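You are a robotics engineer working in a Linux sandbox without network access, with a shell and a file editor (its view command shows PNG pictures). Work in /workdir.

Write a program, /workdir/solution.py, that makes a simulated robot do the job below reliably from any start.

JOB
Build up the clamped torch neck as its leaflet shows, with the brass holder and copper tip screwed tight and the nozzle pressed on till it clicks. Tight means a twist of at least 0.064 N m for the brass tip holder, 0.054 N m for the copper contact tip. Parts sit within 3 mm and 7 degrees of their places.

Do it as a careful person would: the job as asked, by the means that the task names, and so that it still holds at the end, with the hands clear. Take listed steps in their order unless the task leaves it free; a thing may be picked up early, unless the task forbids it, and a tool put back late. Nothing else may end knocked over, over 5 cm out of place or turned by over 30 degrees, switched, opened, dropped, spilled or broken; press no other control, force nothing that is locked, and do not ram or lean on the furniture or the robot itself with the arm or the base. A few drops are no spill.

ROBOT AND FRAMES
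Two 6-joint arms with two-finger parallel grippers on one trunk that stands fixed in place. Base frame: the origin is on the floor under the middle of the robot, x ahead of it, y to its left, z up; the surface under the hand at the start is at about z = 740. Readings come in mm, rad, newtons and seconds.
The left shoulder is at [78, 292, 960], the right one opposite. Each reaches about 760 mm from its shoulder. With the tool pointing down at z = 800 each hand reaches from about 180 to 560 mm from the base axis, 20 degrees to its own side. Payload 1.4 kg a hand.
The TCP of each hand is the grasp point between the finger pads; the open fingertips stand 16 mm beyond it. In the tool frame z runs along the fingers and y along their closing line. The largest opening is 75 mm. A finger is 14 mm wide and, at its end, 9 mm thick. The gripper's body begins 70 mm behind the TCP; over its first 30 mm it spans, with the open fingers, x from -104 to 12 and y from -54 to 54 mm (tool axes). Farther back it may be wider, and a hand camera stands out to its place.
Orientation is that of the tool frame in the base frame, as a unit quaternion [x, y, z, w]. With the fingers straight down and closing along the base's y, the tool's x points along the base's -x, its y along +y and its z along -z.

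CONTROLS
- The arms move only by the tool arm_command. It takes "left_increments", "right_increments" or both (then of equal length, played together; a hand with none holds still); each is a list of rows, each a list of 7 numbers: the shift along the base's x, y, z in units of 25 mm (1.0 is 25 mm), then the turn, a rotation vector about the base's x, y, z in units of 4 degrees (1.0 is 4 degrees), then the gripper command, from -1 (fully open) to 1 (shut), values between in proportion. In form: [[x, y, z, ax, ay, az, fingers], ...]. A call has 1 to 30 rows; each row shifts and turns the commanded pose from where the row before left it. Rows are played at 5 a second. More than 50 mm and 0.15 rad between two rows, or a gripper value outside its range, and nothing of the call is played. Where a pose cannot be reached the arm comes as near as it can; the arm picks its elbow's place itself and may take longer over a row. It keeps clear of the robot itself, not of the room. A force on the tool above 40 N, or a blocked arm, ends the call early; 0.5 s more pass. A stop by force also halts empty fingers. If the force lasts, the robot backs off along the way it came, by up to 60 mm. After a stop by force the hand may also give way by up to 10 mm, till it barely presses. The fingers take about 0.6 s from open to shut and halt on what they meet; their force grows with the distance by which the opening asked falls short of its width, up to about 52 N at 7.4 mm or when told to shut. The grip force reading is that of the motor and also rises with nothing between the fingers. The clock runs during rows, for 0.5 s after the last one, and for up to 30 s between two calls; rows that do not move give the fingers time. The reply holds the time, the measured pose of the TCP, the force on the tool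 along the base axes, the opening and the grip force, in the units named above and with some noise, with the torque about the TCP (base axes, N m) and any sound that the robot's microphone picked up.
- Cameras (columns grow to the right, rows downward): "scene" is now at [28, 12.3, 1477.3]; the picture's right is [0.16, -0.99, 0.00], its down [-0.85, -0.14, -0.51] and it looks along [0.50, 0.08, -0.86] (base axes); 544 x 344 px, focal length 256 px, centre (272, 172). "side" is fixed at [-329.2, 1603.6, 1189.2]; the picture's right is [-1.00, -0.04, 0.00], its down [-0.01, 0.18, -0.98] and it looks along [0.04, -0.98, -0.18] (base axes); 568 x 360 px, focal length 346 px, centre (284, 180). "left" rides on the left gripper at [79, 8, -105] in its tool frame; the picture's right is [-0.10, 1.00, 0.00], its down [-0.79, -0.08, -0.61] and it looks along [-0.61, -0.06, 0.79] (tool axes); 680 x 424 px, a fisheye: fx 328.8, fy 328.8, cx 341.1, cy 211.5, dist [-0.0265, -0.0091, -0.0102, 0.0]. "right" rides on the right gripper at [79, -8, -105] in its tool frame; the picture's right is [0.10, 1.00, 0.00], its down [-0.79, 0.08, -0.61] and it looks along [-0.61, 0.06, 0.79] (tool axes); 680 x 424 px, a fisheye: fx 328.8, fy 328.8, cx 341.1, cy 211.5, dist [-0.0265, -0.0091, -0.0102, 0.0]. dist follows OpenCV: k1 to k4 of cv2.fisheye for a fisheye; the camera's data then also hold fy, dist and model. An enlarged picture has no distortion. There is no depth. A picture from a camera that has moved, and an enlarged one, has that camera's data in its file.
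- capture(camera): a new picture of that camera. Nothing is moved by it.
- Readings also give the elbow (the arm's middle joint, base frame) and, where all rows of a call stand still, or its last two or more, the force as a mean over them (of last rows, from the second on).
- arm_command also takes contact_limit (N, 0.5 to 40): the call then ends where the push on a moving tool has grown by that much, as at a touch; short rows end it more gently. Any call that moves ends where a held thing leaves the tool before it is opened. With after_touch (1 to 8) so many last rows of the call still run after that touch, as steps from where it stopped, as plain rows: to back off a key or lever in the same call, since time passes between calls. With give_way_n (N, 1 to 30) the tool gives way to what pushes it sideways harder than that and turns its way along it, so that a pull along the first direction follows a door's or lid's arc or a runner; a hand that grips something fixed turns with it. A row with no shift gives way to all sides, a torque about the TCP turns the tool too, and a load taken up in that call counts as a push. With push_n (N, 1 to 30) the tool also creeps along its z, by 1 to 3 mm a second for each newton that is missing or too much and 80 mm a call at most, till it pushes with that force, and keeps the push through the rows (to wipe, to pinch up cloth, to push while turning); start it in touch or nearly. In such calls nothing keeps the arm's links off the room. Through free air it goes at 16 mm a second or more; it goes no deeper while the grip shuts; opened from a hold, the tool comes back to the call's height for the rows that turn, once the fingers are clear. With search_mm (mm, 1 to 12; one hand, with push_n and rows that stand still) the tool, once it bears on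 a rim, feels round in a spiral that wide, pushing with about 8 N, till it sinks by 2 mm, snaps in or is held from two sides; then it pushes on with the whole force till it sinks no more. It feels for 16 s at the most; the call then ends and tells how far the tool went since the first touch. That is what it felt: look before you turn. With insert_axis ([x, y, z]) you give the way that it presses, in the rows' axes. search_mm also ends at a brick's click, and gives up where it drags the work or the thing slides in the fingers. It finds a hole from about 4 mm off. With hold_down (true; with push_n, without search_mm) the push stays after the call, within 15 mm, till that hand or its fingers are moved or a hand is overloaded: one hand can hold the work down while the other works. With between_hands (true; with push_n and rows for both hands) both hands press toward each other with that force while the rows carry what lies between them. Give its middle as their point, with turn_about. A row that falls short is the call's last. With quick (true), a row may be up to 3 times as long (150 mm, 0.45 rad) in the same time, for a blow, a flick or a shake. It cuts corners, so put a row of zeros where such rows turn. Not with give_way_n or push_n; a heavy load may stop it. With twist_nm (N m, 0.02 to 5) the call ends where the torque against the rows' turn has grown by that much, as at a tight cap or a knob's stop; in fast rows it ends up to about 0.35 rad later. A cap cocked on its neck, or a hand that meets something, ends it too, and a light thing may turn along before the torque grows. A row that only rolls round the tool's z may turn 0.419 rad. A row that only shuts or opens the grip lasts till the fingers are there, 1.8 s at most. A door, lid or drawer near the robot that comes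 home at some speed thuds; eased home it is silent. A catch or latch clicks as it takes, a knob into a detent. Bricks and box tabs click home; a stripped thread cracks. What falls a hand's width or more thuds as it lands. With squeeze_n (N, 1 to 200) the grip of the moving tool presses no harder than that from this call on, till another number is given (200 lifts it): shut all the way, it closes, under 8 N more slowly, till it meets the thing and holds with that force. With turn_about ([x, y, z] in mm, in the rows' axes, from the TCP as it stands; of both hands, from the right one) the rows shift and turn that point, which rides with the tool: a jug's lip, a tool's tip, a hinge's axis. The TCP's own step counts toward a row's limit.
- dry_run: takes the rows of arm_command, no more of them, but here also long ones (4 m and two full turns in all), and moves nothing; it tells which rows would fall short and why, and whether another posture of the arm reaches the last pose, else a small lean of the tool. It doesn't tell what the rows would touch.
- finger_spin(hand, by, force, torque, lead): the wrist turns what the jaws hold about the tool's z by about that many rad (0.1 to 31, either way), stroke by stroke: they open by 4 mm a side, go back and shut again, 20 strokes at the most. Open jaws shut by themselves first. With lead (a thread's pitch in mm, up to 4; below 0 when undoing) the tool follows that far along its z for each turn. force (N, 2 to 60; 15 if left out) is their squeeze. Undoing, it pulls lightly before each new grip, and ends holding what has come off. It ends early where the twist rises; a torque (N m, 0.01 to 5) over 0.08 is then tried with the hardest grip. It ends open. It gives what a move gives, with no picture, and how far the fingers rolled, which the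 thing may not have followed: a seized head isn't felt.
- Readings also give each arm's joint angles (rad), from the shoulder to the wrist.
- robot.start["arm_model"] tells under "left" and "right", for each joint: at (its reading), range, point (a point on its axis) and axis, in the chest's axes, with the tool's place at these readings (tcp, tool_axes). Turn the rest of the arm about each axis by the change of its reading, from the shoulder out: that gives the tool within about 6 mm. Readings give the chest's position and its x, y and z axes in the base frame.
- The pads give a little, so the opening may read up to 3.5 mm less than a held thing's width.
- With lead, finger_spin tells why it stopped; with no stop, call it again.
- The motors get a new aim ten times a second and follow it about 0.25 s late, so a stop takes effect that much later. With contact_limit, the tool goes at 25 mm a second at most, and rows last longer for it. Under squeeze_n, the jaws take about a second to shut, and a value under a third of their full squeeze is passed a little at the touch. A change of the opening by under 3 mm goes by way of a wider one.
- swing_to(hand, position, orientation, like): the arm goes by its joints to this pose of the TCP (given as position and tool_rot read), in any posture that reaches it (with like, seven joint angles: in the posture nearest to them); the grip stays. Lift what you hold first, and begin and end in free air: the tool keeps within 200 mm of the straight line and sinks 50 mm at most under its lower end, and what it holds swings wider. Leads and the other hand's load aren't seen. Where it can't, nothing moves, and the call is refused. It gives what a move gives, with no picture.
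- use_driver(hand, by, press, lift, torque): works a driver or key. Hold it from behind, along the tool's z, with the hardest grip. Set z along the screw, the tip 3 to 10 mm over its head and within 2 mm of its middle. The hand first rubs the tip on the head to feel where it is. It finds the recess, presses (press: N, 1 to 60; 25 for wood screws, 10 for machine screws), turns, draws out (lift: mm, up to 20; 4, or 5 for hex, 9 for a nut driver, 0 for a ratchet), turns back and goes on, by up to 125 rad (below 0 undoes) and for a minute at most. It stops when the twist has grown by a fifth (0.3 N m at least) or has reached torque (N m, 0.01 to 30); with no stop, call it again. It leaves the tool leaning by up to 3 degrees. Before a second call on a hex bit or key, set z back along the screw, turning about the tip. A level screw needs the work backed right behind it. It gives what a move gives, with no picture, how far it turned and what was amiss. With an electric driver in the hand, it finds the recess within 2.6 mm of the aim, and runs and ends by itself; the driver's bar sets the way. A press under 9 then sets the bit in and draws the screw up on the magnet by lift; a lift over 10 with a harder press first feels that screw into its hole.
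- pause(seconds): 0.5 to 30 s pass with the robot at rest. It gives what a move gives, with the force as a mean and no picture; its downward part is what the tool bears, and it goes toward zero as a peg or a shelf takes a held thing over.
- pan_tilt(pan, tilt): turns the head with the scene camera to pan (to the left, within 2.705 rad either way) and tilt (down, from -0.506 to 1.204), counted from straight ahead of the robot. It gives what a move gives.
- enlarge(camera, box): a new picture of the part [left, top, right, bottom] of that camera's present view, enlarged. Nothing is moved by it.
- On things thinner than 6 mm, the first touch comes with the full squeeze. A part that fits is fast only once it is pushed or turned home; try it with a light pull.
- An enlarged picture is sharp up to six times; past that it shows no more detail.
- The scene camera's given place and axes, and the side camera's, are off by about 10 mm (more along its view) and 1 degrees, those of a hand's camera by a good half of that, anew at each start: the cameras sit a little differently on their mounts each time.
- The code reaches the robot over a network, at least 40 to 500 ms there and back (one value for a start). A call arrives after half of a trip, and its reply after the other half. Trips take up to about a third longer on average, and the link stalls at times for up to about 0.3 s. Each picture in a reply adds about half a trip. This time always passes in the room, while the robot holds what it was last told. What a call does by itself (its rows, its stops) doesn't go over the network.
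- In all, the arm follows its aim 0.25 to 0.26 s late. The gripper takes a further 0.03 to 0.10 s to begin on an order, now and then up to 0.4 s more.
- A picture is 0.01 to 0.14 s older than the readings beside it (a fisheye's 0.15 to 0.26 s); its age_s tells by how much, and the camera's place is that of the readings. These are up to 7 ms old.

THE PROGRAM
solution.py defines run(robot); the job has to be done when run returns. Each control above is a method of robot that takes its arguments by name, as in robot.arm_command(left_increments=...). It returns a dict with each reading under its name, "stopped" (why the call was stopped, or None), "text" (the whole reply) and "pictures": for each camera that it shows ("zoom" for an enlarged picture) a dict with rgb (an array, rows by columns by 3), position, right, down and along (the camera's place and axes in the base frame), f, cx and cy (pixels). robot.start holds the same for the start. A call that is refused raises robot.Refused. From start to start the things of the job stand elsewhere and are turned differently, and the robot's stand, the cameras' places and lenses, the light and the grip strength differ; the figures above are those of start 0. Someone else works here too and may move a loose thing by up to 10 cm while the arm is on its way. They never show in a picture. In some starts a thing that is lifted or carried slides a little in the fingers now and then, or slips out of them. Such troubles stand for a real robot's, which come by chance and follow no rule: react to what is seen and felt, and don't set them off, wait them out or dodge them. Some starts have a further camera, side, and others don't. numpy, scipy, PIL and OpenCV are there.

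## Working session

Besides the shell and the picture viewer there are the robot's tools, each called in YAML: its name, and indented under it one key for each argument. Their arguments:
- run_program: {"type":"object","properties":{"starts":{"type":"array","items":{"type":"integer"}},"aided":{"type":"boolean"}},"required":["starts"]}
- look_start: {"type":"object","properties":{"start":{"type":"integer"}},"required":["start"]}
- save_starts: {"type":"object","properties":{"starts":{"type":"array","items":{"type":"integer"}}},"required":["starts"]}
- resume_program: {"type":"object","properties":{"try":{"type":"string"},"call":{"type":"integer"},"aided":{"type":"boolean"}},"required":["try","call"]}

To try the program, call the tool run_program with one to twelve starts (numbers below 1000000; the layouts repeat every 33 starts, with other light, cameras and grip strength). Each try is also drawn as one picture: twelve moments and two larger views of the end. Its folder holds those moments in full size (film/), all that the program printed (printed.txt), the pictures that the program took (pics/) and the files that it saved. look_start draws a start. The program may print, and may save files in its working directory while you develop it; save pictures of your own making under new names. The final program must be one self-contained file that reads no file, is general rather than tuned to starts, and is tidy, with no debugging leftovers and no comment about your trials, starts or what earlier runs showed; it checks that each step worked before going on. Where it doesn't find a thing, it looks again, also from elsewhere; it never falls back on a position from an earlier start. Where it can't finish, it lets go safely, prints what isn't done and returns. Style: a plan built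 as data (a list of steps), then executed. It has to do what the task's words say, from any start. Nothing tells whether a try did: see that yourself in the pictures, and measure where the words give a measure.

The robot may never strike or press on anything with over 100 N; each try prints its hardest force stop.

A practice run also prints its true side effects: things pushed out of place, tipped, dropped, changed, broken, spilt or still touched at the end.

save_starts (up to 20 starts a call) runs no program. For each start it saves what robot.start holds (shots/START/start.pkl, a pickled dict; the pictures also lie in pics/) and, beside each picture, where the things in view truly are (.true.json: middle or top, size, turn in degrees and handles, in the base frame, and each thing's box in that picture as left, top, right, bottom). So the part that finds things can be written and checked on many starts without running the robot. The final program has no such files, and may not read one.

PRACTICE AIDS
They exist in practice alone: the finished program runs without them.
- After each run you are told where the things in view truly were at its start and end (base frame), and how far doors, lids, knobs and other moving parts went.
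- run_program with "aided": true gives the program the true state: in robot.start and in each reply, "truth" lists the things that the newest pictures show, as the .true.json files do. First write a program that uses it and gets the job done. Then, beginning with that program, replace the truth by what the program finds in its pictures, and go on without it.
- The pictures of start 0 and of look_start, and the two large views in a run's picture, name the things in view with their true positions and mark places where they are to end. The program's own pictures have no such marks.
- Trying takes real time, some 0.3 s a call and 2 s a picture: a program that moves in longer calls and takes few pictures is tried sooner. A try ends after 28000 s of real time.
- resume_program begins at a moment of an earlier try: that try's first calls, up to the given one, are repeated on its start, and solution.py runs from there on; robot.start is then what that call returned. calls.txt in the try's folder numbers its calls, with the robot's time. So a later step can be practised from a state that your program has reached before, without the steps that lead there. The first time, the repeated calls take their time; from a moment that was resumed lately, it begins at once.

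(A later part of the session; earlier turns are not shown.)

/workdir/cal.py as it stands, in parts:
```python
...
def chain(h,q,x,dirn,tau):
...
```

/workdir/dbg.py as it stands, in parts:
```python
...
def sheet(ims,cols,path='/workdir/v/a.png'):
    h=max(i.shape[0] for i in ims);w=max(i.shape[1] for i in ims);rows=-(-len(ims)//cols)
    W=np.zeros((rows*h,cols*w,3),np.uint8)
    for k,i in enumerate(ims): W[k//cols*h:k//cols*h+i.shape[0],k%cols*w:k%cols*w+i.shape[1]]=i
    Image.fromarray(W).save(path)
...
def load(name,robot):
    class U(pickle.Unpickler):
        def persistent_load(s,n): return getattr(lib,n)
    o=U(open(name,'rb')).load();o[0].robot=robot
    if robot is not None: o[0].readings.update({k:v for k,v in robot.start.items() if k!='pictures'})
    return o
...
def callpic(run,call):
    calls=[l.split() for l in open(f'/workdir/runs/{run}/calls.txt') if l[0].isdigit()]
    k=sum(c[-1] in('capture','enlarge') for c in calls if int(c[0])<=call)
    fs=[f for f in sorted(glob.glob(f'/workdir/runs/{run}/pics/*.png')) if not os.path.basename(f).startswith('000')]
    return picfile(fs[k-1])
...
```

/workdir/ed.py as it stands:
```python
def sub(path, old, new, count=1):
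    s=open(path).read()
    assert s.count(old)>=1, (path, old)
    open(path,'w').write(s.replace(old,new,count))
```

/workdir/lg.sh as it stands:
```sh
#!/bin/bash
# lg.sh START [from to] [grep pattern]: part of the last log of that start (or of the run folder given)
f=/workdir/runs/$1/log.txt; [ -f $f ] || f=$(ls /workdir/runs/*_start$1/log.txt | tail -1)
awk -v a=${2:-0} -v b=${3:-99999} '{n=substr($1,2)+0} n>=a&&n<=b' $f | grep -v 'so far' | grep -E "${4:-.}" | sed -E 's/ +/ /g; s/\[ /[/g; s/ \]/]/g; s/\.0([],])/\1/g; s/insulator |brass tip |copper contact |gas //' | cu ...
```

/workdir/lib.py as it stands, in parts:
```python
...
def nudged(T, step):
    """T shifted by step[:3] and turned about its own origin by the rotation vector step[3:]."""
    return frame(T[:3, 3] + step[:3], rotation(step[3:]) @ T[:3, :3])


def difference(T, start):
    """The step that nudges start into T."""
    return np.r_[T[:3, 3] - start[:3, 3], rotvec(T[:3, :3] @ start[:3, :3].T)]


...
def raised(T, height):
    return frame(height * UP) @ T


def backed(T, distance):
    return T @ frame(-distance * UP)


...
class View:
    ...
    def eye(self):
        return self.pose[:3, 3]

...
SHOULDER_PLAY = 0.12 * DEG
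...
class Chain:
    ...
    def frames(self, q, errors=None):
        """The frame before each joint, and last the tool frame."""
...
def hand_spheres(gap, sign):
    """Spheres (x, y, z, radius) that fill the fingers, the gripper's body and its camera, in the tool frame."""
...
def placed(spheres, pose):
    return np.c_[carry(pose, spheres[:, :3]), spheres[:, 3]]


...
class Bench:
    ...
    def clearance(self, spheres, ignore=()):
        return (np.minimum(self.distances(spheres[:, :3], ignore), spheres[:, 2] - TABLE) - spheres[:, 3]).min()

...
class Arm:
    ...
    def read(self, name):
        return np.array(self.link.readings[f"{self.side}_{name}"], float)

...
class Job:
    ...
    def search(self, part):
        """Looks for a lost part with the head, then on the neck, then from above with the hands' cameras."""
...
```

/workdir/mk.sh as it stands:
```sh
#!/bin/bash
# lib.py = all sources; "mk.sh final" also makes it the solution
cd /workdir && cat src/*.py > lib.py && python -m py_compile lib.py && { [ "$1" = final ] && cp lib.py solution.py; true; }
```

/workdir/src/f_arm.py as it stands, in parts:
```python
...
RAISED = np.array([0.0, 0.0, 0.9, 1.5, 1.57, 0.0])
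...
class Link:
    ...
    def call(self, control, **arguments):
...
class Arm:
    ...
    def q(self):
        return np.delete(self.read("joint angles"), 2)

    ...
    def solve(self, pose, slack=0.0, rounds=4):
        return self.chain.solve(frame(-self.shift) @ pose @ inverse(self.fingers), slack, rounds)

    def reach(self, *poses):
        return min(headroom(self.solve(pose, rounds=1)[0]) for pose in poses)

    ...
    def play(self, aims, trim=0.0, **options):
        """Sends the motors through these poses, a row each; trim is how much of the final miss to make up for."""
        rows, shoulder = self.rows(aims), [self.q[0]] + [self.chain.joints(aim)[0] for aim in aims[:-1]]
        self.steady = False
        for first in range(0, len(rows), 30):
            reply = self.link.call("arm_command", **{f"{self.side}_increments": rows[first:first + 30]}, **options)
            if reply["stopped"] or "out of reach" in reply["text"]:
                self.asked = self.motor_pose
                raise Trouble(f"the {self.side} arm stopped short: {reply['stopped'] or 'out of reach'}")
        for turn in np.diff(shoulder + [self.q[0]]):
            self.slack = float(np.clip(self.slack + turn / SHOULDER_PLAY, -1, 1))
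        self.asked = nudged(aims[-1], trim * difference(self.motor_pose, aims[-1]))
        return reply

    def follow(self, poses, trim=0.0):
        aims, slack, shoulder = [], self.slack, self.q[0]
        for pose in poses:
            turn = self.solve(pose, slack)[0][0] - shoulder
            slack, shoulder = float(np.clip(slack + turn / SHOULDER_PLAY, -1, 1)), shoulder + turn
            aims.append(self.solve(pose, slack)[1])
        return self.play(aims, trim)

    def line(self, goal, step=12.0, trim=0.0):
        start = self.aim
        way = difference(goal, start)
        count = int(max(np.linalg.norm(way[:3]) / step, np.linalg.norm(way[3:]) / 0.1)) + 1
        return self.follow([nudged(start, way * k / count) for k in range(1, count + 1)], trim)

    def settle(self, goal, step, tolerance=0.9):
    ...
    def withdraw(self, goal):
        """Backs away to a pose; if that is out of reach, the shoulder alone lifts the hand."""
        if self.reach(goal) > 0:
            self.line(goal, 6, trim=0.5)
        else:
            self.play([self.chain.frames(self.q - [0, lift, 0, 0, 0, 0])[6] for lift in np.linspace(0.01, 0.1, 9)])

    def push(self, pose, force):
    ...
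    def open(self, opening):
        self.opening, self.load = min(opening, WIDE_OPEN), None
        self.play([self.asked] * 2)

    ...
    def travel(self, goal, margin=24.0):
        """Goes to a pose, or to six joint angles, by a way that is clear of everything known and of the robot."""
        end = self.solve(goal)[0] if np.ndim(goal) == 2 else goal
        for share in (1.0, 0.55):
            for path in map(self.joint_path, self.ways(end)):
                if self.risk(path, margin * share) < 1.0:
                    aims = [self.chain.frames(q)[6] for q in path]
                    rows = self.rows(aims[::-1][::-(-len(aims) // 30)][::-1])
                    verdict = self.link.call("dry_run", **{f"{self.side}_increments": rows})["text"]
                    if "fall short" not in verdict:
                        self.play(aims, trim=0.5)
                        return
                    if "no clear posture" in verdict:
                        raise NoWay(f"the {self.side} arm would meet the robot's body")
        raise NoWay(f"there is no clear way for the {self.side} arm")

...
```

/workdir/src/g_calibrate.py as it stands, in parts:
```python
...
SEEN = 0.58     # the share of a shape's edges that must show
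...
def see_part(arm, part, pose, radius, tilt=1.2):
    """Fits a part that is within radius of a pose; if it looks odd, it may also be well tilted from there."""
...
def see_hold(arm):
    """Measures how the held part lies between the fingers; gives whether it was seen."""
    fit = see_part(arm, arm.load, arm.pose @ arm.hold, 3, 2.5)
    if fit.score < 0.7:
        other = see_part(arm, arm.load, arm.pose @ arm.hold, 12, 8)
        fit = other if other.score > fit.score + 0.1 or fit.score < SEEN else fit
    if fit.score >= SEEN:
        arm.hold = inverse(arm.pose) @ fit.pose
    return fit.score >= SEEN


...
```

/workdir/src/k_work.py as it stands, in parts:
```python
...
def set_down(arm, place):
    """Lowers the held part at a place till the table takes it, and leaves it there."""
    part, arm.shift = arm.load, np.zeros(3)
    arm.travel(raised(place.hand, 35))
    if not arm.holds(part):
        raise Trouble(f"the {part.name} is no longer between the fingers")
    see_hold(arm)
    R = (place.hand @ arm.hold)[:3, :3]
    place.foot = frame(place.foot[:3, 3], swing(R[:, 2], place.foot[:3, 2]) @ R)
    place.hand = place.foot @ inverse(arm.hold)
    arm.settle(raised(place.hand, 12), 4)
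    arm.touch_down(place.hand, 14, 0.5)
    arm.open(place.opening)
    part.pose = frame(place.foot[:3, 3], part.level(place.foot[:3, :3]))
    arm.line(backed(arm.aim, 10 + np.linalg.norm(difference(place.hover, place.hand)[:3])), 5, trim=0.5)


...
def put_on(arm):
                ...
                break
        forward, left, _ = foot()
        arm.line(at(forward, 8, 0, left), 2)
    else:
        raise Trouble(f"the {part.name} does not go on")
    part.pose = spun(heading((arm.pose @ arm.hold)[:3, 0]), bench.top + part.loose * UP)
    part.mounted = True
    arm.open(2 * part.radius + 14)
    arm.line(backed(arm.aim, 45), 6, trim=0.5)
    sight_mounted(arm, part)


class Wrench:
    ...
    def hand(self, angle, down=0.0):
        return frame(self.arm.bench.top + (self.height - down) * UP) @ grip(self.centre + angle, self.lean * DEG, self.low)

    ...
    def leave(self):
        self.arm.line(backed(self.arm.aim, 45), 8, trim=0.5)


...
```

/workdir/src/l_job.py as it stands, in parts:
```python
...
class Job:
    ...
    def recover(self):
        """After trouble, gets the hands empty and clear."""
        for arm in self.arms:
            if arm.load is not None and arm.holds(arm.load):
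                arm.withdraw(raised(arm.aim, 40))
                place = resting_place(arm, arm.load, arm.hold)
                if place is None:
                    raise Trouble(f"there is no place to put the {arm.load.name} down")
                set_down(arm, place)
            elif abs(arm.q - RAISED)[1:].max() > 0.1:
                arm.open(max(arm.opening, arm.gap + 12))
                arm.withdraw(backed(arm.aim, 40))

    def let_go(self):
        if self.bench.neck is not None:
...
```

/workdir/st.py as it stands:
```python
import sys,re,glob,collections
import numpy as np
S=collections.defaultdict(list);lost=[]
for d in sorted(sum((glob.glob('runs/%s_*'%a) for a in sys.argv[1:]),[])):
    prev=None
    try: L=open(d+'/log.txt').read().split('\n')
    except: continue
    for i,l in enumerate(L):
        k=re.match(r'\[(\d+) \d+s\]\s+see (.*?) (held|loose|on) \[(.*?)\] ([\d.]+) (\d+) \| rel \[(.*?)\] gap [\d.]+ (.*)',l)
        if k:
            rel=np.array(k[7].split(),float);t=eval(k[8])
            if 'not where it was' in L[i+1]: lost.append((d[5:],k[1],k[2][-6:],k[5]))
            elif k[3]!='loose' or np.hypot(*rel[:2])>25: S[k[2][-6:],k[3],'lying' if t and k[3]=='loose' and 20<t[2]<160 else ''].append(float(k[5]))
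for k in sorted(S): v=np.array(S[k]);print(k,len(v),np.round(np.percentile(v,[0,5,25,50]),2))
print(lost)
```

```bash
cd /workdir; W=260 ./lg.sh 046_start36 205 300 | grep -v foot | head -70; python st.py 046 044
```

```text
[210 382s] stroke 21..-39 [0.08 0.11 0.07 0.1] False [26.4 11.5 11.5 11.5 11.5] miss [-0.45 0.18 -0.39]
[217 394s] stroke 21..-39 [0.06 0.08 0.08 0.07] False [25.3 11.3 11.3 11.3 11.3] miss [-0.9 0.05 -1.1]
[224 406s] stroke 21..-39 [0.12 0.06 0.07 0.09] False [26.4 11.4 11.4 11.4 11.4] miss [-0.69 -0.05 0.08]
[231 418s] stroke 21..-39 [0.06 0.09 0.1 0.11] False [26.3 11.4 11.4 11.4 11.4] miss [-0.66 -0.17 -1.86]
[237 428s] stroke 21..-24 [0.17 0.27 0.12] True [25.5 11.4 11.9 12.6] miss [-0.44 -0.01 -1.26]
[239 430s] neck r [-0.69 0.8 -0.19 -0.01 -0.01 -0.05] 0.93 273
[240 430s] see holder on [-1.16 -0.28 -0.75 -0.08 0.25 -20.69] 0.84 306 | rel [-1.16 -0.28 0.5] gap 25.7 ([556, -25, 896], 58, 0, [883, 909])
[245 440s] stroke 0..-10 [0.27] True [25.7 11.7] miss [-1.15 -1.03 0.08]
[247 441s] neck r [-1.01 1. -0.29 -0.02 0.02 -0.06] 0.93 276
[248 441s] see holder on [-3.08 -1.38 0.51 -0.06 0.2 -0.28] 0.78 252 | rel [-3.08 -1.38 0.77] gap 26.0 ([556, -25, 896], 58, 0, [883, 909])
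[251 448s] travel r [0.55 0.41 1.71 0.26 1.66 0.06] shift [0.95 -0.89 0.34]
[253 450s] neck r [-0.19 0.4 0.04 -0.04 -0.16 -0.01] 0.96 277
[254 450s] see holder on [-1.52 -0.83 0.42 0.11 -0.14 0.86] 0.92 306 | rel [-1.52 -0.83 0.68] gap 26.0 ([556, -25, 896], 58, 0, [883, 909])
[256 454s] travel r [0.59 0.46 1.56 0.28 1.8 0.21] shift [0.16 -0.39 0.02]
[258 459s] STEP 5 real 554
[258 459s] plan diffuser r c0 l45 lo4 o14 p14 [333.43 23.81 760.24] z[28.64 28.32] yaw -134.7 None
[260 466s] travel r [1.02 0.35 2.45 -0.5 1.78 0.17] shift [0. 0. 0.]
[262 467s] see diffuser loose [12.53 -11.78 -0.85 -2.56 17.7 0.08] 0.40 265 | rel [-217.75 46.6 -143.89] gap 33.8 ([375, -27, 752], -38, 0, [740, 764])
[263 467s] Trouble: the diffuser is not where it was.
[265 480s] !! arm_command right hand out of reach, approached as far as the arm can: row 4 (row 4: the arm would meet the robot's body; short by 4.0 mm and 0.0 rad)
[265 480s] Trouble: the right arm stopped short: out of reach.
[267 483s] !! arm_command right hand out of reach, approached as far as the arm can: row 1 (row 1: the arm would meet the robot's body; short by 5.0 mm and 0.0 rad)
[267 483s] Trouble: the right arm stopped short: out of reach.
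[269 486s] !! arm_command right hand out of reach, approached as far as the arm can: row 1 (row 1: the arm would meet the robot's body; short by 5.0 mm and 0.0 rad)
[269 486s] Trouble: the right arm stopped short: out of reach.
[271 488s] !! arm_command right hand out of reach, approached as far as the arm can: row 1 (row 1: the arm would meet the robot's body; short by 7.0 mm and 0.0 rad)
[271 488s] Trouble: the right arm stopped short: out of reach.
[273 490s] !! arm_command right hand out of reach, approached as far as the arm can: row 1 (row 1: the arm would meet the robot's body; short by 5.0 mm and 0.0 rad)
[273 490s] Trouble: the right arm stopped short: out of reach.
[275 493s] !! arm_command right hand out of reach, approached as far as the arm can: row 1 (row 1: the arm would meet the robot's body; short by 5.0 mm and 0.0 rad)
[275 493s] Trouble: the right arm stopped short: out of reach.
[277 495s] !! arm_command right hand out of reach, approached as far as the arm can: row 1 (row 1: the arm would meet the robot's body; short by 6.0 mm and 0.0 rad)
[277 495s] Trouble: the right arm stopped short: out of reach.
[277 495s] NOT DONE slide the diffuser over the holder
[277 495s] STEP 99 real 588
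[279 498s] !! arm_command right hand out of reach, approached as far as the arm can: row 1 (row 1: the arm would meet the robot's body; short by 6.0 mm and 0.0 rad)
[279 498s] Trouble: the right arm stopped short: out of reach.
[281 500s] !! arm_command right hand out of reach, approached as far as the arm can: row 1 (row 1: the arm would meet the robot's body; short by 7.0 mm and 0.0 rad)
[281 500s] Trouble: the right arm stopped short: out of reach.
[283 503s] !! arm_command right hand out of reach, approached as far as the arm can: row 1 (row 1: the arm would meet the robot's body; short by 5.0 mm and 0.0 rad)
[283 503s] Trouble: the right arm stopped short: out of reach.
[285 505s] !! arm_command right hand out of reach, approached as far as the arm can: row 1 (row 1: the arm would meet the robot's body; short by 6.0 mm and 0.0 rad)
[285 505s] Trouble: the right arm stopped short: out of reach.
[287 508s] !! arm_command right hand out of reach, approached as far as the arm can: row 1 (row 1: the arm would meet the robot's body; short by 5.0 mm and 0.0 rad)
[287 508s] Trouble: the right arm stopped short: out of reach.
[289 510s] !! arm_command right hand out of reach, approached as far as the arm can: row 1 (row 1: the arm would meet the robot's body; short by 6.0 mm and 0.0 rad)
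[289 510s] Trouble: the right arm stopped short: out of reach.
[291 512s] !! arm_command right hand out of reach, approached as far as the arm can: row 1 (row 1: the arm would meet the robot's body; short by 6.0 mm and 0.0 rad)
[291 512s] Trouble: the right arm stopped short: out of reach.
[293 515s] !! arm_command right hand out of reach, approached as far as the arm can: row 1 (row 1: the arm would meet the robot's body; short by 7.0 mm and 0.0 rad)
[293 515s] Trouble: the right arm stopped short: out of reach.
('ct tip', 'held', '') 108 [0.77 0.84 0.88 0.91]
('ct tip', 'loose', '') 44 [0.85 0.88 0.94 0.96]
('ct tip', 'on', '') 63 [0.84 0.89 0.94 0.97]
('ffuser', 'held', '') 107 [0.72 0.78 0.88 0.93]
('ffuser', 'loose', '') 38 [0.75 0.76 0.82 0.89]
('ffuser', 'loose', 'lying') 6 [0.79 0.8  0.86 0.91]
('ffuser', 'on', '') 21 [0.82 0.84 0.85 0.87]
('holder', 'held', '') 132 [0.7  0.78 0.84 0.88]
('holder', 'loose', '') 38 [0.73 0.81 0.86 0.92]
('holder', 'loose', 'lying') 19 [0.7  0.72 0.8  0.84]
('holder', 'on', '') 120 [0.75 0.79 0.85 0.89]
('nozzle', 'held', '') 111 [0.29 0.7  0.74 0.78]
('nozzle', 'loose', '') 44 [0.75 0.77 0.81 0.84]
('nozzle', 'on', '') 63 [0.7  0.72 0.76 0.79]
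('r ring', 'held', '') 126 [0.77 0.83 0.89 0.94]
('r ring', 'loose', '') 44 [0.78 0.79 0.82 0.84]
('r ring', 'loose', 'lying') 10 [0.81 0.82 0.87 0.9 ]
('r ring', 'on', '') 24 [0.85 0.86 0.88 0.9 ]
[('044_start41', '325', 'ffuser', '0.56'), ('044_start43', '65', 'r ring', '0.15'), ('046_start36', '262', 'ffuser', '0.40')]
```

```bash
cd /workdir; grep -n Trouble runs/046_start39/log.txt runs/046_start41/log.txt; n=$(grep Trouble runs/046_start39/log.txt | sed -E 's/\[([0-9]+).*/\1/' | head -1); W=230 ./lg.sh 046_start39 $((n-28)) $((n+22)) ; echo; n=$(grep Trouble runs/046_start41/log.txt | sed -E 's/\[([0-9]+).*/\1/' | head -1); W=230 ./lg.sh 046_start41 $((n-24)) $((n+3))
```

```text
runs/046_start39/log.txt:238:[532 966s] Trouble: the nozzle cannot be made out between the fingers.
runs/046_start41/log.txt:149:[327 588s] Trouble: the gas diffuser lies badly in the fingers.
[507 924s] stroke 18..-18 [0.06 0.01 0.05] False [22.4 22.4 22.4 22.4] miss [1.84 -0.72 -0.2]
[511 930s] stroke 18..-18 [0.06 0.08 0.03] False [22.4 22.4 22.4 22.4] miss [0.74 0.26 -0.31]
[515 935s] stroke 18..-18 [0.06 -0. 0.02] False [22.4 22.4 22.4 22.4] miss [-0.14 -0.24 0.17]
[515 935s] The tip resists a twist of 0.125 N m.
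[516 937s] STEP 8 real 1070
[516 937s] plan nozzle l c1 l45 lo16 o14 p29 [290.94 158.89 772.33] z[0.33 -40.62] yaw 89.6 None
[519 948s] travel l [0.11 0.06 2.6 0.33 0.8 -1.48] shift [0. 0. 0.]
[521 949s] see nozzle loose [2.98 1.78 0.92 0.33 0.74 0.] 0.83 646 | rel [-221.94 129.14 -142.01] gap 41.1 ([284, 152, 778], -40, 0, [740, 816])
[521 949s] plan nozzle l c1 l45 lo16 o14 p29 [290.9 158.91 772.26] z[0.01 -40.51] yaw 90.0 None
[525 956s] see nozzle loose [-0.89 -0.02 -0.7 0.43 0.36 0.] 0.81 511 | rel [-226.1 127.45 -143.7] gap 41.1 ([284, 152, 778], -40, 0, [740, 816])
[527 961s] settled [0.3 0.36 0.24] F [-0.1 1.3 1.3]
[528 963s] shut gap 25.4 58.8 miss [0.06 0.32 0.21] F [0.1 1. 0.2]
[531 966s] see nozzle held [-0.21 -0.36 -1.81 0.09 0.59 0.] 0.32 376 | rel [-226.21 127.94 -111.97] gap 25.4 ([283, 153, 782], -45, 1, [744, 821])
[532 966s] see nozzle held [-0.36 -0.47 -12.68 -0.03 0.18 0.] 0.50 416 | rel [-226.25 127.83 -122.85] gap 25.4 ([283, 153, 782], -45, 1, [744, 821])
[532 966s] Trouble: the nozzle cannot be made out between the fingers.
[535 979s] travel l [0.32 0.61 1.83 0.36 0.84 -1.19] shift [0. 0. 0.]
[537 981s] see nozzle held [0.27 -0.56 -3.32 0.04 0.37 0.] 0.29 378 | rel [-60.78 69.87 -109.31] gap 25.4 ([445, 94, 786], -45, 1, [748, 824])
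[538 981s] see nozzle held [-0.31 -0.5 -12.63 -0.46 0.33 0.] 0.53 414 | rel [-60.83 69.67 -119.14] gap 25.4 ([445, 94, 786], -45, 1, [748, 824])
[540 989s] settled [0.92 -5.64 15.01] F [1. -0.6 6.4]
[542 992s] touched [0.68 -5.51 27.12] F [0.9 0.1 3.1]
[544 997s] plan nozzle l c1 l45 lo16 o14 p29 [454.03 96.52 772.26] z[28.65 28.65] yaw -135.0 None
[547 1008s] travel l [0.82 0.72 1.58 0.83 2.37 1.57] shift [0. 0. 0.]
[549 1010s] see nozzle loose [-0.89 -2.59 -0.59 0.26 -0.06 -0.] 0.84 649 | rel [-60.95 67.35 -143.59] gap 41.7 ([446, 93, 778], -45, 0, [740, 816])
[549 1010s] plan nozzle l c1 l45 lo16 o14 p29 [454.03 96.52 772.26] z[28.65 28.65] yaw -135.0 None
[553 1017s] see nozzle loose [1.23 1.21 -0.35 0.16 0.12 0.] 0.85 509 | rel [-58.83 71.16 -143.35] gap 41.7 ([446, 93, 778], -45, 0, [740, 816])

[307 555s] stroke -6..-14 [0.3] True [25.3 11.8] miss [-0.17 -0.19 1.16]
[309 557s] neck r [-1.14 1.77 -0.25 -0.04 -0.17 -0.05] 0.93 271
[310 557s] see holder on [-0.7 -0.38 0.07 -0.03 -0.36 -0.7] 0.84 306 | rel [-0.7 -0.38 0.43] gap 25.6 ([517, -57, 896], -67, 0, [883, 909])
[312 562s] STEP 5 real 791
[312 562s] plan diffuser r c5 l60 lo4 o14 p13 [368.94 51.75 761.7] z[29.63 -10.79] yaw -52.6 None
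[314 572s] travel r [1.16 0.93 1.43 0.73 2.13 -1.15] shift [0. 0. 0.]
[316 573s] see diffuser loose [-0.56 -3.52 1.11 0.01 0.01 3.7] 0.94 265 | rel [-137.95 89.57 -131.88] gap 33.8 ([371, 44, 750], -130, 90, [736, 764])
[316 573s] plan diffuser r c5 l60 lo4 o14 p13 [368.86 51.3 761.74] z[30.15 -8.75] yaw -48.8 None
[320 578s] see diffuser loose [-0.87 0.85 -0.57 -0.14 -0.17 0.02] 0.91 170 | rel [-137.75 94.51 -133.57] gap 33.8 ([371, 44, 750], -130, 90, [736, 764])
[323 583s] settled [-0.09 0.07 3.6] F [-2.7 4.2 6.3]
[324 585s] shut gap 17.5 52.9 miss [1.21 0.65 -0.26] F [-1.4 0.2 3.6]
[327 588s] see diffuser held [1.1 -0.33 -2.79 -0.58 -0.66 -1.14] 0.88 187 | rel [-134.35 92.81 -103.74] gap 17.5 ([374, 43, 778], -131, 90, [764, 792])
[327 588s] Trouble: the diffuser lies badly in the fingers.
[330 598s] travel r [0.59 0.75 1.73 1.1 1.31 0.53] shift [0. 0. 0.]
```

```bash
cd /workdir; grep -c "robot's body" runs/04[0-6]*/log.txt | grep -v ':0'; grep -h "robot's body" runs/04[0-5]*/log.txt | cut -c1-330 | head; grep -h Trouble runs/04[1246]*/log.txt | sed -E 's/^\[[^]]*\] //' | sort | uniq -c | sort -rn
```

```text
runs/045_start41/log.txt:3
runs/045_start45/log.txt:3
runs/046_start36/log.txt:15
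[122 240s]   !! dry_run right hand would fall short: row 22, 23, 24 (row 22: the arm would meet the robot's body; short by 4.0 mm and 0.0 rad; no clear posture reaches the last pose from here; it does with the tool turned by [-0.227, 0.14, 0.0] rad about the base axes)
[123 240s]   !! dry_run right hand would fall short: row 23, 24 (row 23: the arm would meet the robot's body; short by 8.0 mm and 0.0 rad; no clear posture reaches the last pose from here; it does with the tool turned by [-0.07, 0.244, -0.035] rad about the base axes)
[124 240s]   !! dry_run right hand would fall short: row 25 (row 25: the arm would meet the robot's body; short by 7.0 mm and 0.0 rad; no clear posture reaches the last pose from here)
[125 200s]   !! dry_run right hand would fall short: row 24, 25 (row 24: the arm would meet the robot's body; short by 7.0 mm and 0.017 rad; no clear posture reaches the last pose from here; it does with the tool turned by [-0.122, 0.227, -0.035] rad about the base axes)
[126 200s]   !! dry_run right hand would fall short: row 26 (row 26: the arm would meet the robot's body; short by 7.0 mm and 0.017 rad; no clear posture reaches the last pose from here; it does with the tool turned by [-0.244, 0.087, 0.0] rad about the base axes)
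[127 200s]   !! dry_run right hand would fall short: row 25, 26 (row 25: the arm would meet the robot's body; short by 4.0 mm and 0.0 rad; no clear posture reaches the last pose from here)
     15 Trouble: the right arm stopped short: out of reach.
     14 Trouble: there is no clear way for the right arm.
      3 Trouble: the insulator ring is not where it was.
      2 Trouble: the gas diffuser is not where it was.
      2 Trouble: the brass tip holder lies badly in the fingers.
      2 Trouble: the brass tip holder is upside down.
      1 Trouble: the right arm stopped short: stopped in row 29 (right hand): the arm was blocked (forearm on something outside); the commanded pose is now the measured one.
      1 Trouble: the nozzle is not between the fingers.
      1 Trouble: the nozzle cannot be made out between the fingers.
      1 Trouble: the gas diffuser lies badly in the fingers.
      1 Trouble: the copper contact tip lies badly in the fingers.
      1 Trouble: no grip has been found for the brass tip holder.
```

```bash
cd /workdir; python - <<'E'
from ed import sub
sub('src/f_arm.py','''    def follow(self, poses, trim=0.0):
        aims, slack, shoulder = [], self.slack, self.q[0]
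        for pose in poses:
            turn = self.solve(pose, slack)[0][0] - shoulder
            slack, shoulder = float(np.clip(slack + turn / SHOULDER_PLAY, -1, 1)), shoulder + turn
            aims.append(self.solve(pose, slack)[1])
        return self.play(aims, trim)

    def line(self, goal, step=12.0, trim=0.0):
        start = self.aim
        way = difference(goal, start)
        count = int(max(np.linalg.norm(way[:3]) / step, np.linalg.norm(way[3:]) / 0.1)) + 1
        return self.follow([nudged(start, way * k / count) for k in range(1, count + 1)], trim)
''','''    def rehearse(self, aims):
        """What the robot says to these motor poses, without moving."""
        rows = self.rows(aims[::-1][::-(-len(aims) // 30)][::-1])
        return self.link.call("dry_run", **{f"{self.side}_increments": rows})["text"]

    def aims(self, poses):
        """The motor poses that take the hand through these true poses."""
        aims, slack, shoulder = [], self.slack, self.q[0]
        for pose in poses:
            turn = self.solve(pose, slack)[0][0] - shoulder
            slack, shoulder = float(np.clip(slack + turn / SHOULDER_PLAY, -1, 1)), shoulder + turn
            aims.append(self.solve(pose, slack)[1])
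        return aims

    def straight(self, goal, step):
        start = self.aim
        way = difference(goal, start)
        count = int(max(np.linalg.norm(way[:3]) / step, np.linalg.norm(way[3:]) / 0.1)) + 1
        return [nudged(start, way * k / count) for k in range(1, count + 1)]

    def follow(self, poses, trim=0.0):
        self.play(self.aims(poses), trim)

    def line(self, goal, step=12.0, trim=0.0):
        self.follow(self.straight(goal, step), trim)
''')
sub('src/f_arm.py','''        """Backs away to a pose; if that is out of reach, the shoulder alone lifts the hand."""
        if self.reach(goal) > 0:
            self.line(goal, 6, trim=0.5)
        else:
            self.play([self.chain.frames(self.q - [0, lift, 0, 0, 0, 0])[6] for lift in np.linspace(0.01, 0.1, 9)])
''','''        """Backs away to a pose; if the arm cannot get there, it lifts the hand in any way that it can."""
        ways = [self.aims(self.straight(pose, 6)) for pose in (goal, raised(self.aim, 40)) if self.reach(pose) > 0]
        ways += [[self.chain.frames(self.q - lift * np.eye(6)[joint])[6] for lift in np.linspace(0.01, 0.1, 9)]
                 for joint in (1, 2)]
        for aims in ways:
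            if "fall short" not in self.rehearse(aims):
                return self.play(aims, trim=0.5)
''')
sub('src/f_arm.py','''                    rows = self.rows(aims[::-1][::-(-len(aims) // 30)][::-1])
                    verdict = self.link.call("dry_run", **{f"{self.side}_increments": rows})["text"]
''','''                    verdict = self.rehearse(aims)
''')
sub('src/f_arm.py','''        self.asked = nudged(aims[-1], trim * difference(self.motor_pose, aims[-1]))
        return reply
''','''        self.asked = nudged(aims[-1], trim * difference(self.motor_pose, aims[-1]))
''')
sub('src/k_work.py','''    arm.line(backed(arm.aim, 10 + np.linalg.norm(difference(place.hover, place.hand)[:3])), 5, trim=0.5)
''','''    arm.withdraw(backed(arm.aim, 10 + np.linalg.norm(difference(place.hover, place.hand)[:3])))
''')
sub('src/k_work.py','''    arm.line(backed(arm.aim, 45), 6, trim=0.5)
    sight_mounted''','''    arm.withdraw(backed(arm.aim, 45))
    sight_mounted''')
sub('src/k_work.py','''        self.arm.line(backed(self.arm.aim, 45), 8, trim=0.5)
''','''        self.arm.withdraw(backed(self.arm.aim, 45))
''')
sub('src/g_calibrate.py','''    fit = see_part(arm, arm.load, arm.pose @ arm.hold, 3, 2.5)
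    if fit.score < 0.7:
        other = see_part(arm, arm.load, arm.pose @ arm.hold, 12, 8)
        fit = other if other.score > fit.score + 0.1 or fit.score < SEEN else fit
''','''    fit = see_part(arm, arm.load, arm.pose @ arm.hold, 3, 2.5)
    for slid in np.arange(0, arm.load.length / 2 + 5, 20):
        if fit.score < 0.7:
            other = see_part(arm, arm.load, raised(arm.pose @ arm.hold, -slid), 12, 8)
            fit = other if other.score > fit.score + 0.1 or fit.score < SEEN else fit
''')
sub('src/l_job.py','''            elif abs(arm.q - RAISED)[1:].max() > 0.1:
                arm.open(max(arm.opening, arm.gap + 12))
                arm.withdraw(backed(arm.aim, 40))
''','''            elif abs(arm.q - RAISED)[1:].max() > 0.1:
                arm.open(max(arm.opening, arm.gap + 12))
                if self.bench.clearance(placed(hand_spheres(arm.gap, arm.chain.sign), arm.pose)) < 25:
                    arm.withdraw(backed(arm.aim, 40))
''')
E
./mk.sh; grep -n "line(" src/*.py | wc -l; cat runs/046_start36/calls.txt | sed -n 255,268p; cat runs/046_start39/calls.txt | sed -n 526,533p
```

```text
19
255 452.3 s dry_run
256 454.0 s arm_command
257 456.5 s arm_command
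258 458.6 s arm_command
259 459.9 s dry_run
260 466.0 s arm_command
261 467.4 s pause
262 467.8 s enlarge
263 469.7 s enlarge
264 478.5 s arm_command
265 480.2 s arm_command
266 481.7 s arm_command
267 482.8 s arm_command
268 484.3 s arm_command
526 959.5 s arm_command
527 961.0 s arm_command
528 962.7 s arm_command
529 964.8 s arm_command
530 966.2 s pause
531 966.6 s enlarge
532 968.6 s enlarge
533 973.3 s arm_command
```

```bash
cd /workdir; python - <<'E'
from ed import sub
sub('src/l_job.py','''                if self.bench.clearance(placed(hand_spheres(arm.gap, arm.chain.sign), arm.pose)) < 25:
                    arm.withdraw(backed(arm.aim, 40))
''','''                arm.withdraw(backed(arm.aim, 40))
''')
E
./mk.sh; for r in 046_start41 046_start74; do W=200 ./lg.sh $r 0 999 'see gas' | tail -3; done; cat runs/046_start41/calls.txt | sed -n 314,328p; python - <<'E'
from dbg import *
ims=[]
for run,c in (('046_start41',316),('046_start41',320),('046_start41',327)):
    p=callpic(run,c);ims.append(p['rgb'][::-1,::-1])
sheet(ims,3)
E
```

```text
[376 658s] see diffuser held [0.01 0.01 -0.02 -0.01 0.13 0.23] 0.88 192 | rel [-1.47 -0.57 33.36] gap 17.8 ([512, -59, 928], 163, 15, [913, 943])
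[381 670s] see diffuser held [0.04 0.07 -0.08 0.18 -0.09 0.] 0.87 162 | rel [0. -0.4 1.4] gap 17.8 ([516, -57, 897], 164, 0, [885, 909])
[386 676s] see diffuser on [-1.58 -0.94 0.32 -0.09 0.02 0.] 1.00 168 | rel [-1.58 -0.94 0.32] gap 33.8 ([516, -57, 895], 164, 0, [883, 907])
[271 457s] see diffuser held [0.05 0.05 0.02 0. -0.05 -0.09] 0.90 230 | rel [-4.92 0.03 32.22] gap 18.4 ([511, -58, 927], -112, 15, [912, 942])
[276 468s] see diffuser held [-1.01 -0.44 -0.2 -2.31 3.64 0.02] 0.86 179 | rel [-1.89 -0.38 4.21] gap 18.4 ([517, -57, 901], -111, 4, [888, 914])
[281 474s] see diffuser on [-0.19 0.05 -0.05 -0.07 0.08 0.] 0.97 187 | rel [-0.19 0.05 -0.05] gap 33.9 ([516, -57, 895], -113, 0, [883, 907])
314 571.5 s arm_command
315 572.8 s pause
316 573.0 s enlarge
317 575.2 s arm_command
318 576.9 s arm_command
319 578.1 s pause
320 578.5 s enlarge
321 580.8 s arm_command
322 582.2 s arm_command
323 583.2 s arm_command
324 584.9 s arm_command
325 586.9 s arm_command
326 588.1 s pause
327 588.5 s enlarge
328 591.3 s arm_command
```

View /workdir/v/a.png

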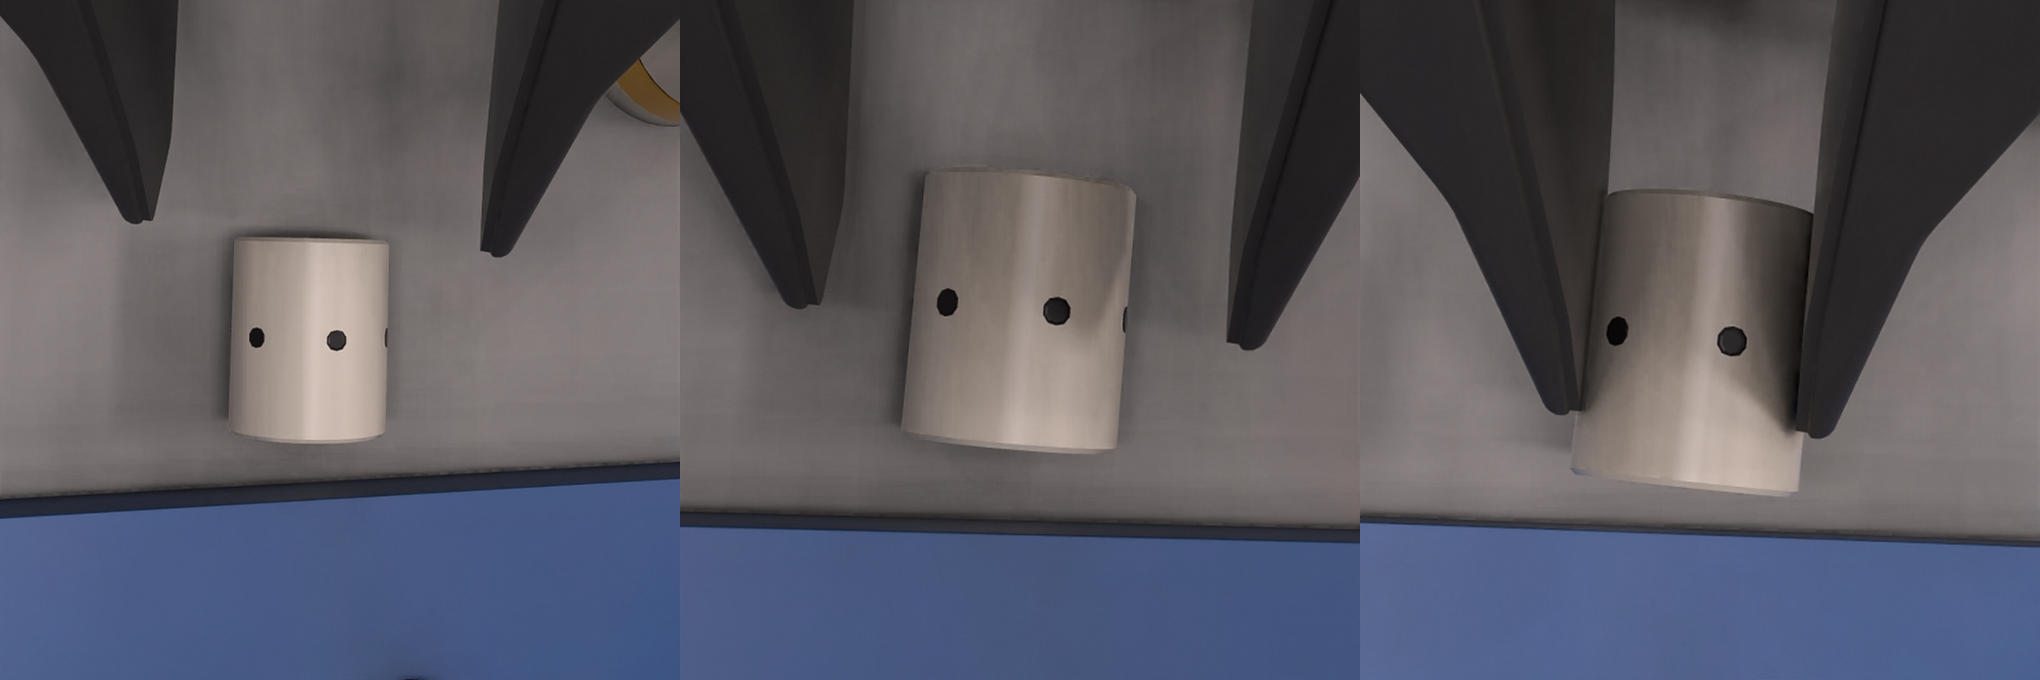

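```bash
cd /workdir; awk 'length>120{print FILENAME":"FNR": "length": "$0}' src/*.py; python - <<'E'
import ast,re,collections
src=open('/workdir/lib.py').read();t=ast.parse(src)
names=collections.Counter(re.findall(r'[A-Za-z_]\w*',src))
for n in ast.walk(t):
    if isinstance(n,(ast.FunctionDef,ast.ClassDef)) and names[n.name]<2: print('unused',n.name)
    if isinstance(n,ast.Name) and isinstance(n.ctx,ast.Store) and names[n.id]<2: print('unused var',n.id)
    if isinstance(n,ast.Attribute) and isinstance(n.ctx,ast.Store) and names[n.attr]<2: print('unused attr',n.attr)
    if isinstance(n,ast.FunctionDef):
        body=ast.unparse(n.body)
        for a in n.args.args:
            if a.arg!='self' and not re.search(r'\b'+a.arg+r'\b',body): print('unused arg',n.name,a.arg)
E
wc lib.py
```

```text
src/b_shapes.py:132: 123:     BODY = (((0, -50, -79), (0, -132, -117), 24), ((0, -50, -79), (0, 0, -52), 12), ((0, -100, -135), (0, -100, -115), 20))
src/c_vision.py:66: 124:         distance = offsets[1:-1] + 0.5 * np.clip(0.5 * (left - right) / np.minimum(left - 2 * middle + right, -1e-9), -1, 1)
src/c_vision.py:107: 121:         steps = self.random.normal(size=(tries, 6)) @ np.linalg.cholesky(scatter).T * np.linspace(0, 1.3, tries)[:, None]
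src/c_vision.py:150: 122:     poses = [frame(view.eye + sight * 1.025 ** k, prior[:3, :3] @ R) for k in range(-steps, steps + 1) for R in attitudes]
src/d_kinematics.py:73: 121:         lift = np.arctan2(out, up) - np.arccos(np.clip((span ** 2 + upper ** 2 - fore ** 2) / (2 * span * upper), -1, 1))
src/e_bench.py:3: 123: # ---------------------------------------------------------------- the parts, the bench, and what a hand must keep clear of
src/e_bench.py:102: 128:     for z, r in ((14.5, 1.6), (11, 2), (7, 2.4), (2, 2.9), (-4, 3.4), (-12, 4.3), (-22, 6.2), (-34, 8.5), (-47, 11), (-60, 13)):
src/f_arm.py:194: 121:             count = int(max(abs(b - a).max() / 0.09, abs((b - a)[:3]).sum() / 0.065, abs((b - a)[1:4].sum()) / 0.08)) + 1
src/f_arm.py:270: 122:         return View(picture, camera, blockers + ([] if self.load is None else [(self.load.shape, self.pose @ self.hold)]))
src/h_survey.py:52: 121:     return cv2.remap(cv2.GaussianBlur(view.rgb, (0, 0), blur), pixels, None, cv2.INTER_LINEAR).astype(np.float32), points
src/i_finder.py:45: 122:         self.alike = (np.clip(6 * (self.brightness - darkest), 0, 1) * np.exp(-(off ** 2).sum(-1) / 2)).astype(np.float32)
src/i_finder.py:77: 129:                 if len(starts) < 6 and all(abs(difference(pose, other) * [1, 1, 1, 20, 20, 20]).max() > 1.5 for other in starts):
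src/k_work.py:11: 123:     """Looks at a part from close by, grips it and lifts it; gives where it has to be set down on the way, if it has to."""
src/k_work.py:123: 128:             found.append((min(arm.reach(*hands), 0.13, (room - 6) / 50) - rank / 100 - abs(turn) / 100, self.lean, self.centre))
src/k_work.py:127: 123:         return frame(self.arm.bench.top + (self.height - down) * UP) @ grip(self.centre + angle, self.lean * DEG, self.low)
unused run
 1967 12466 97389 lib.py
```

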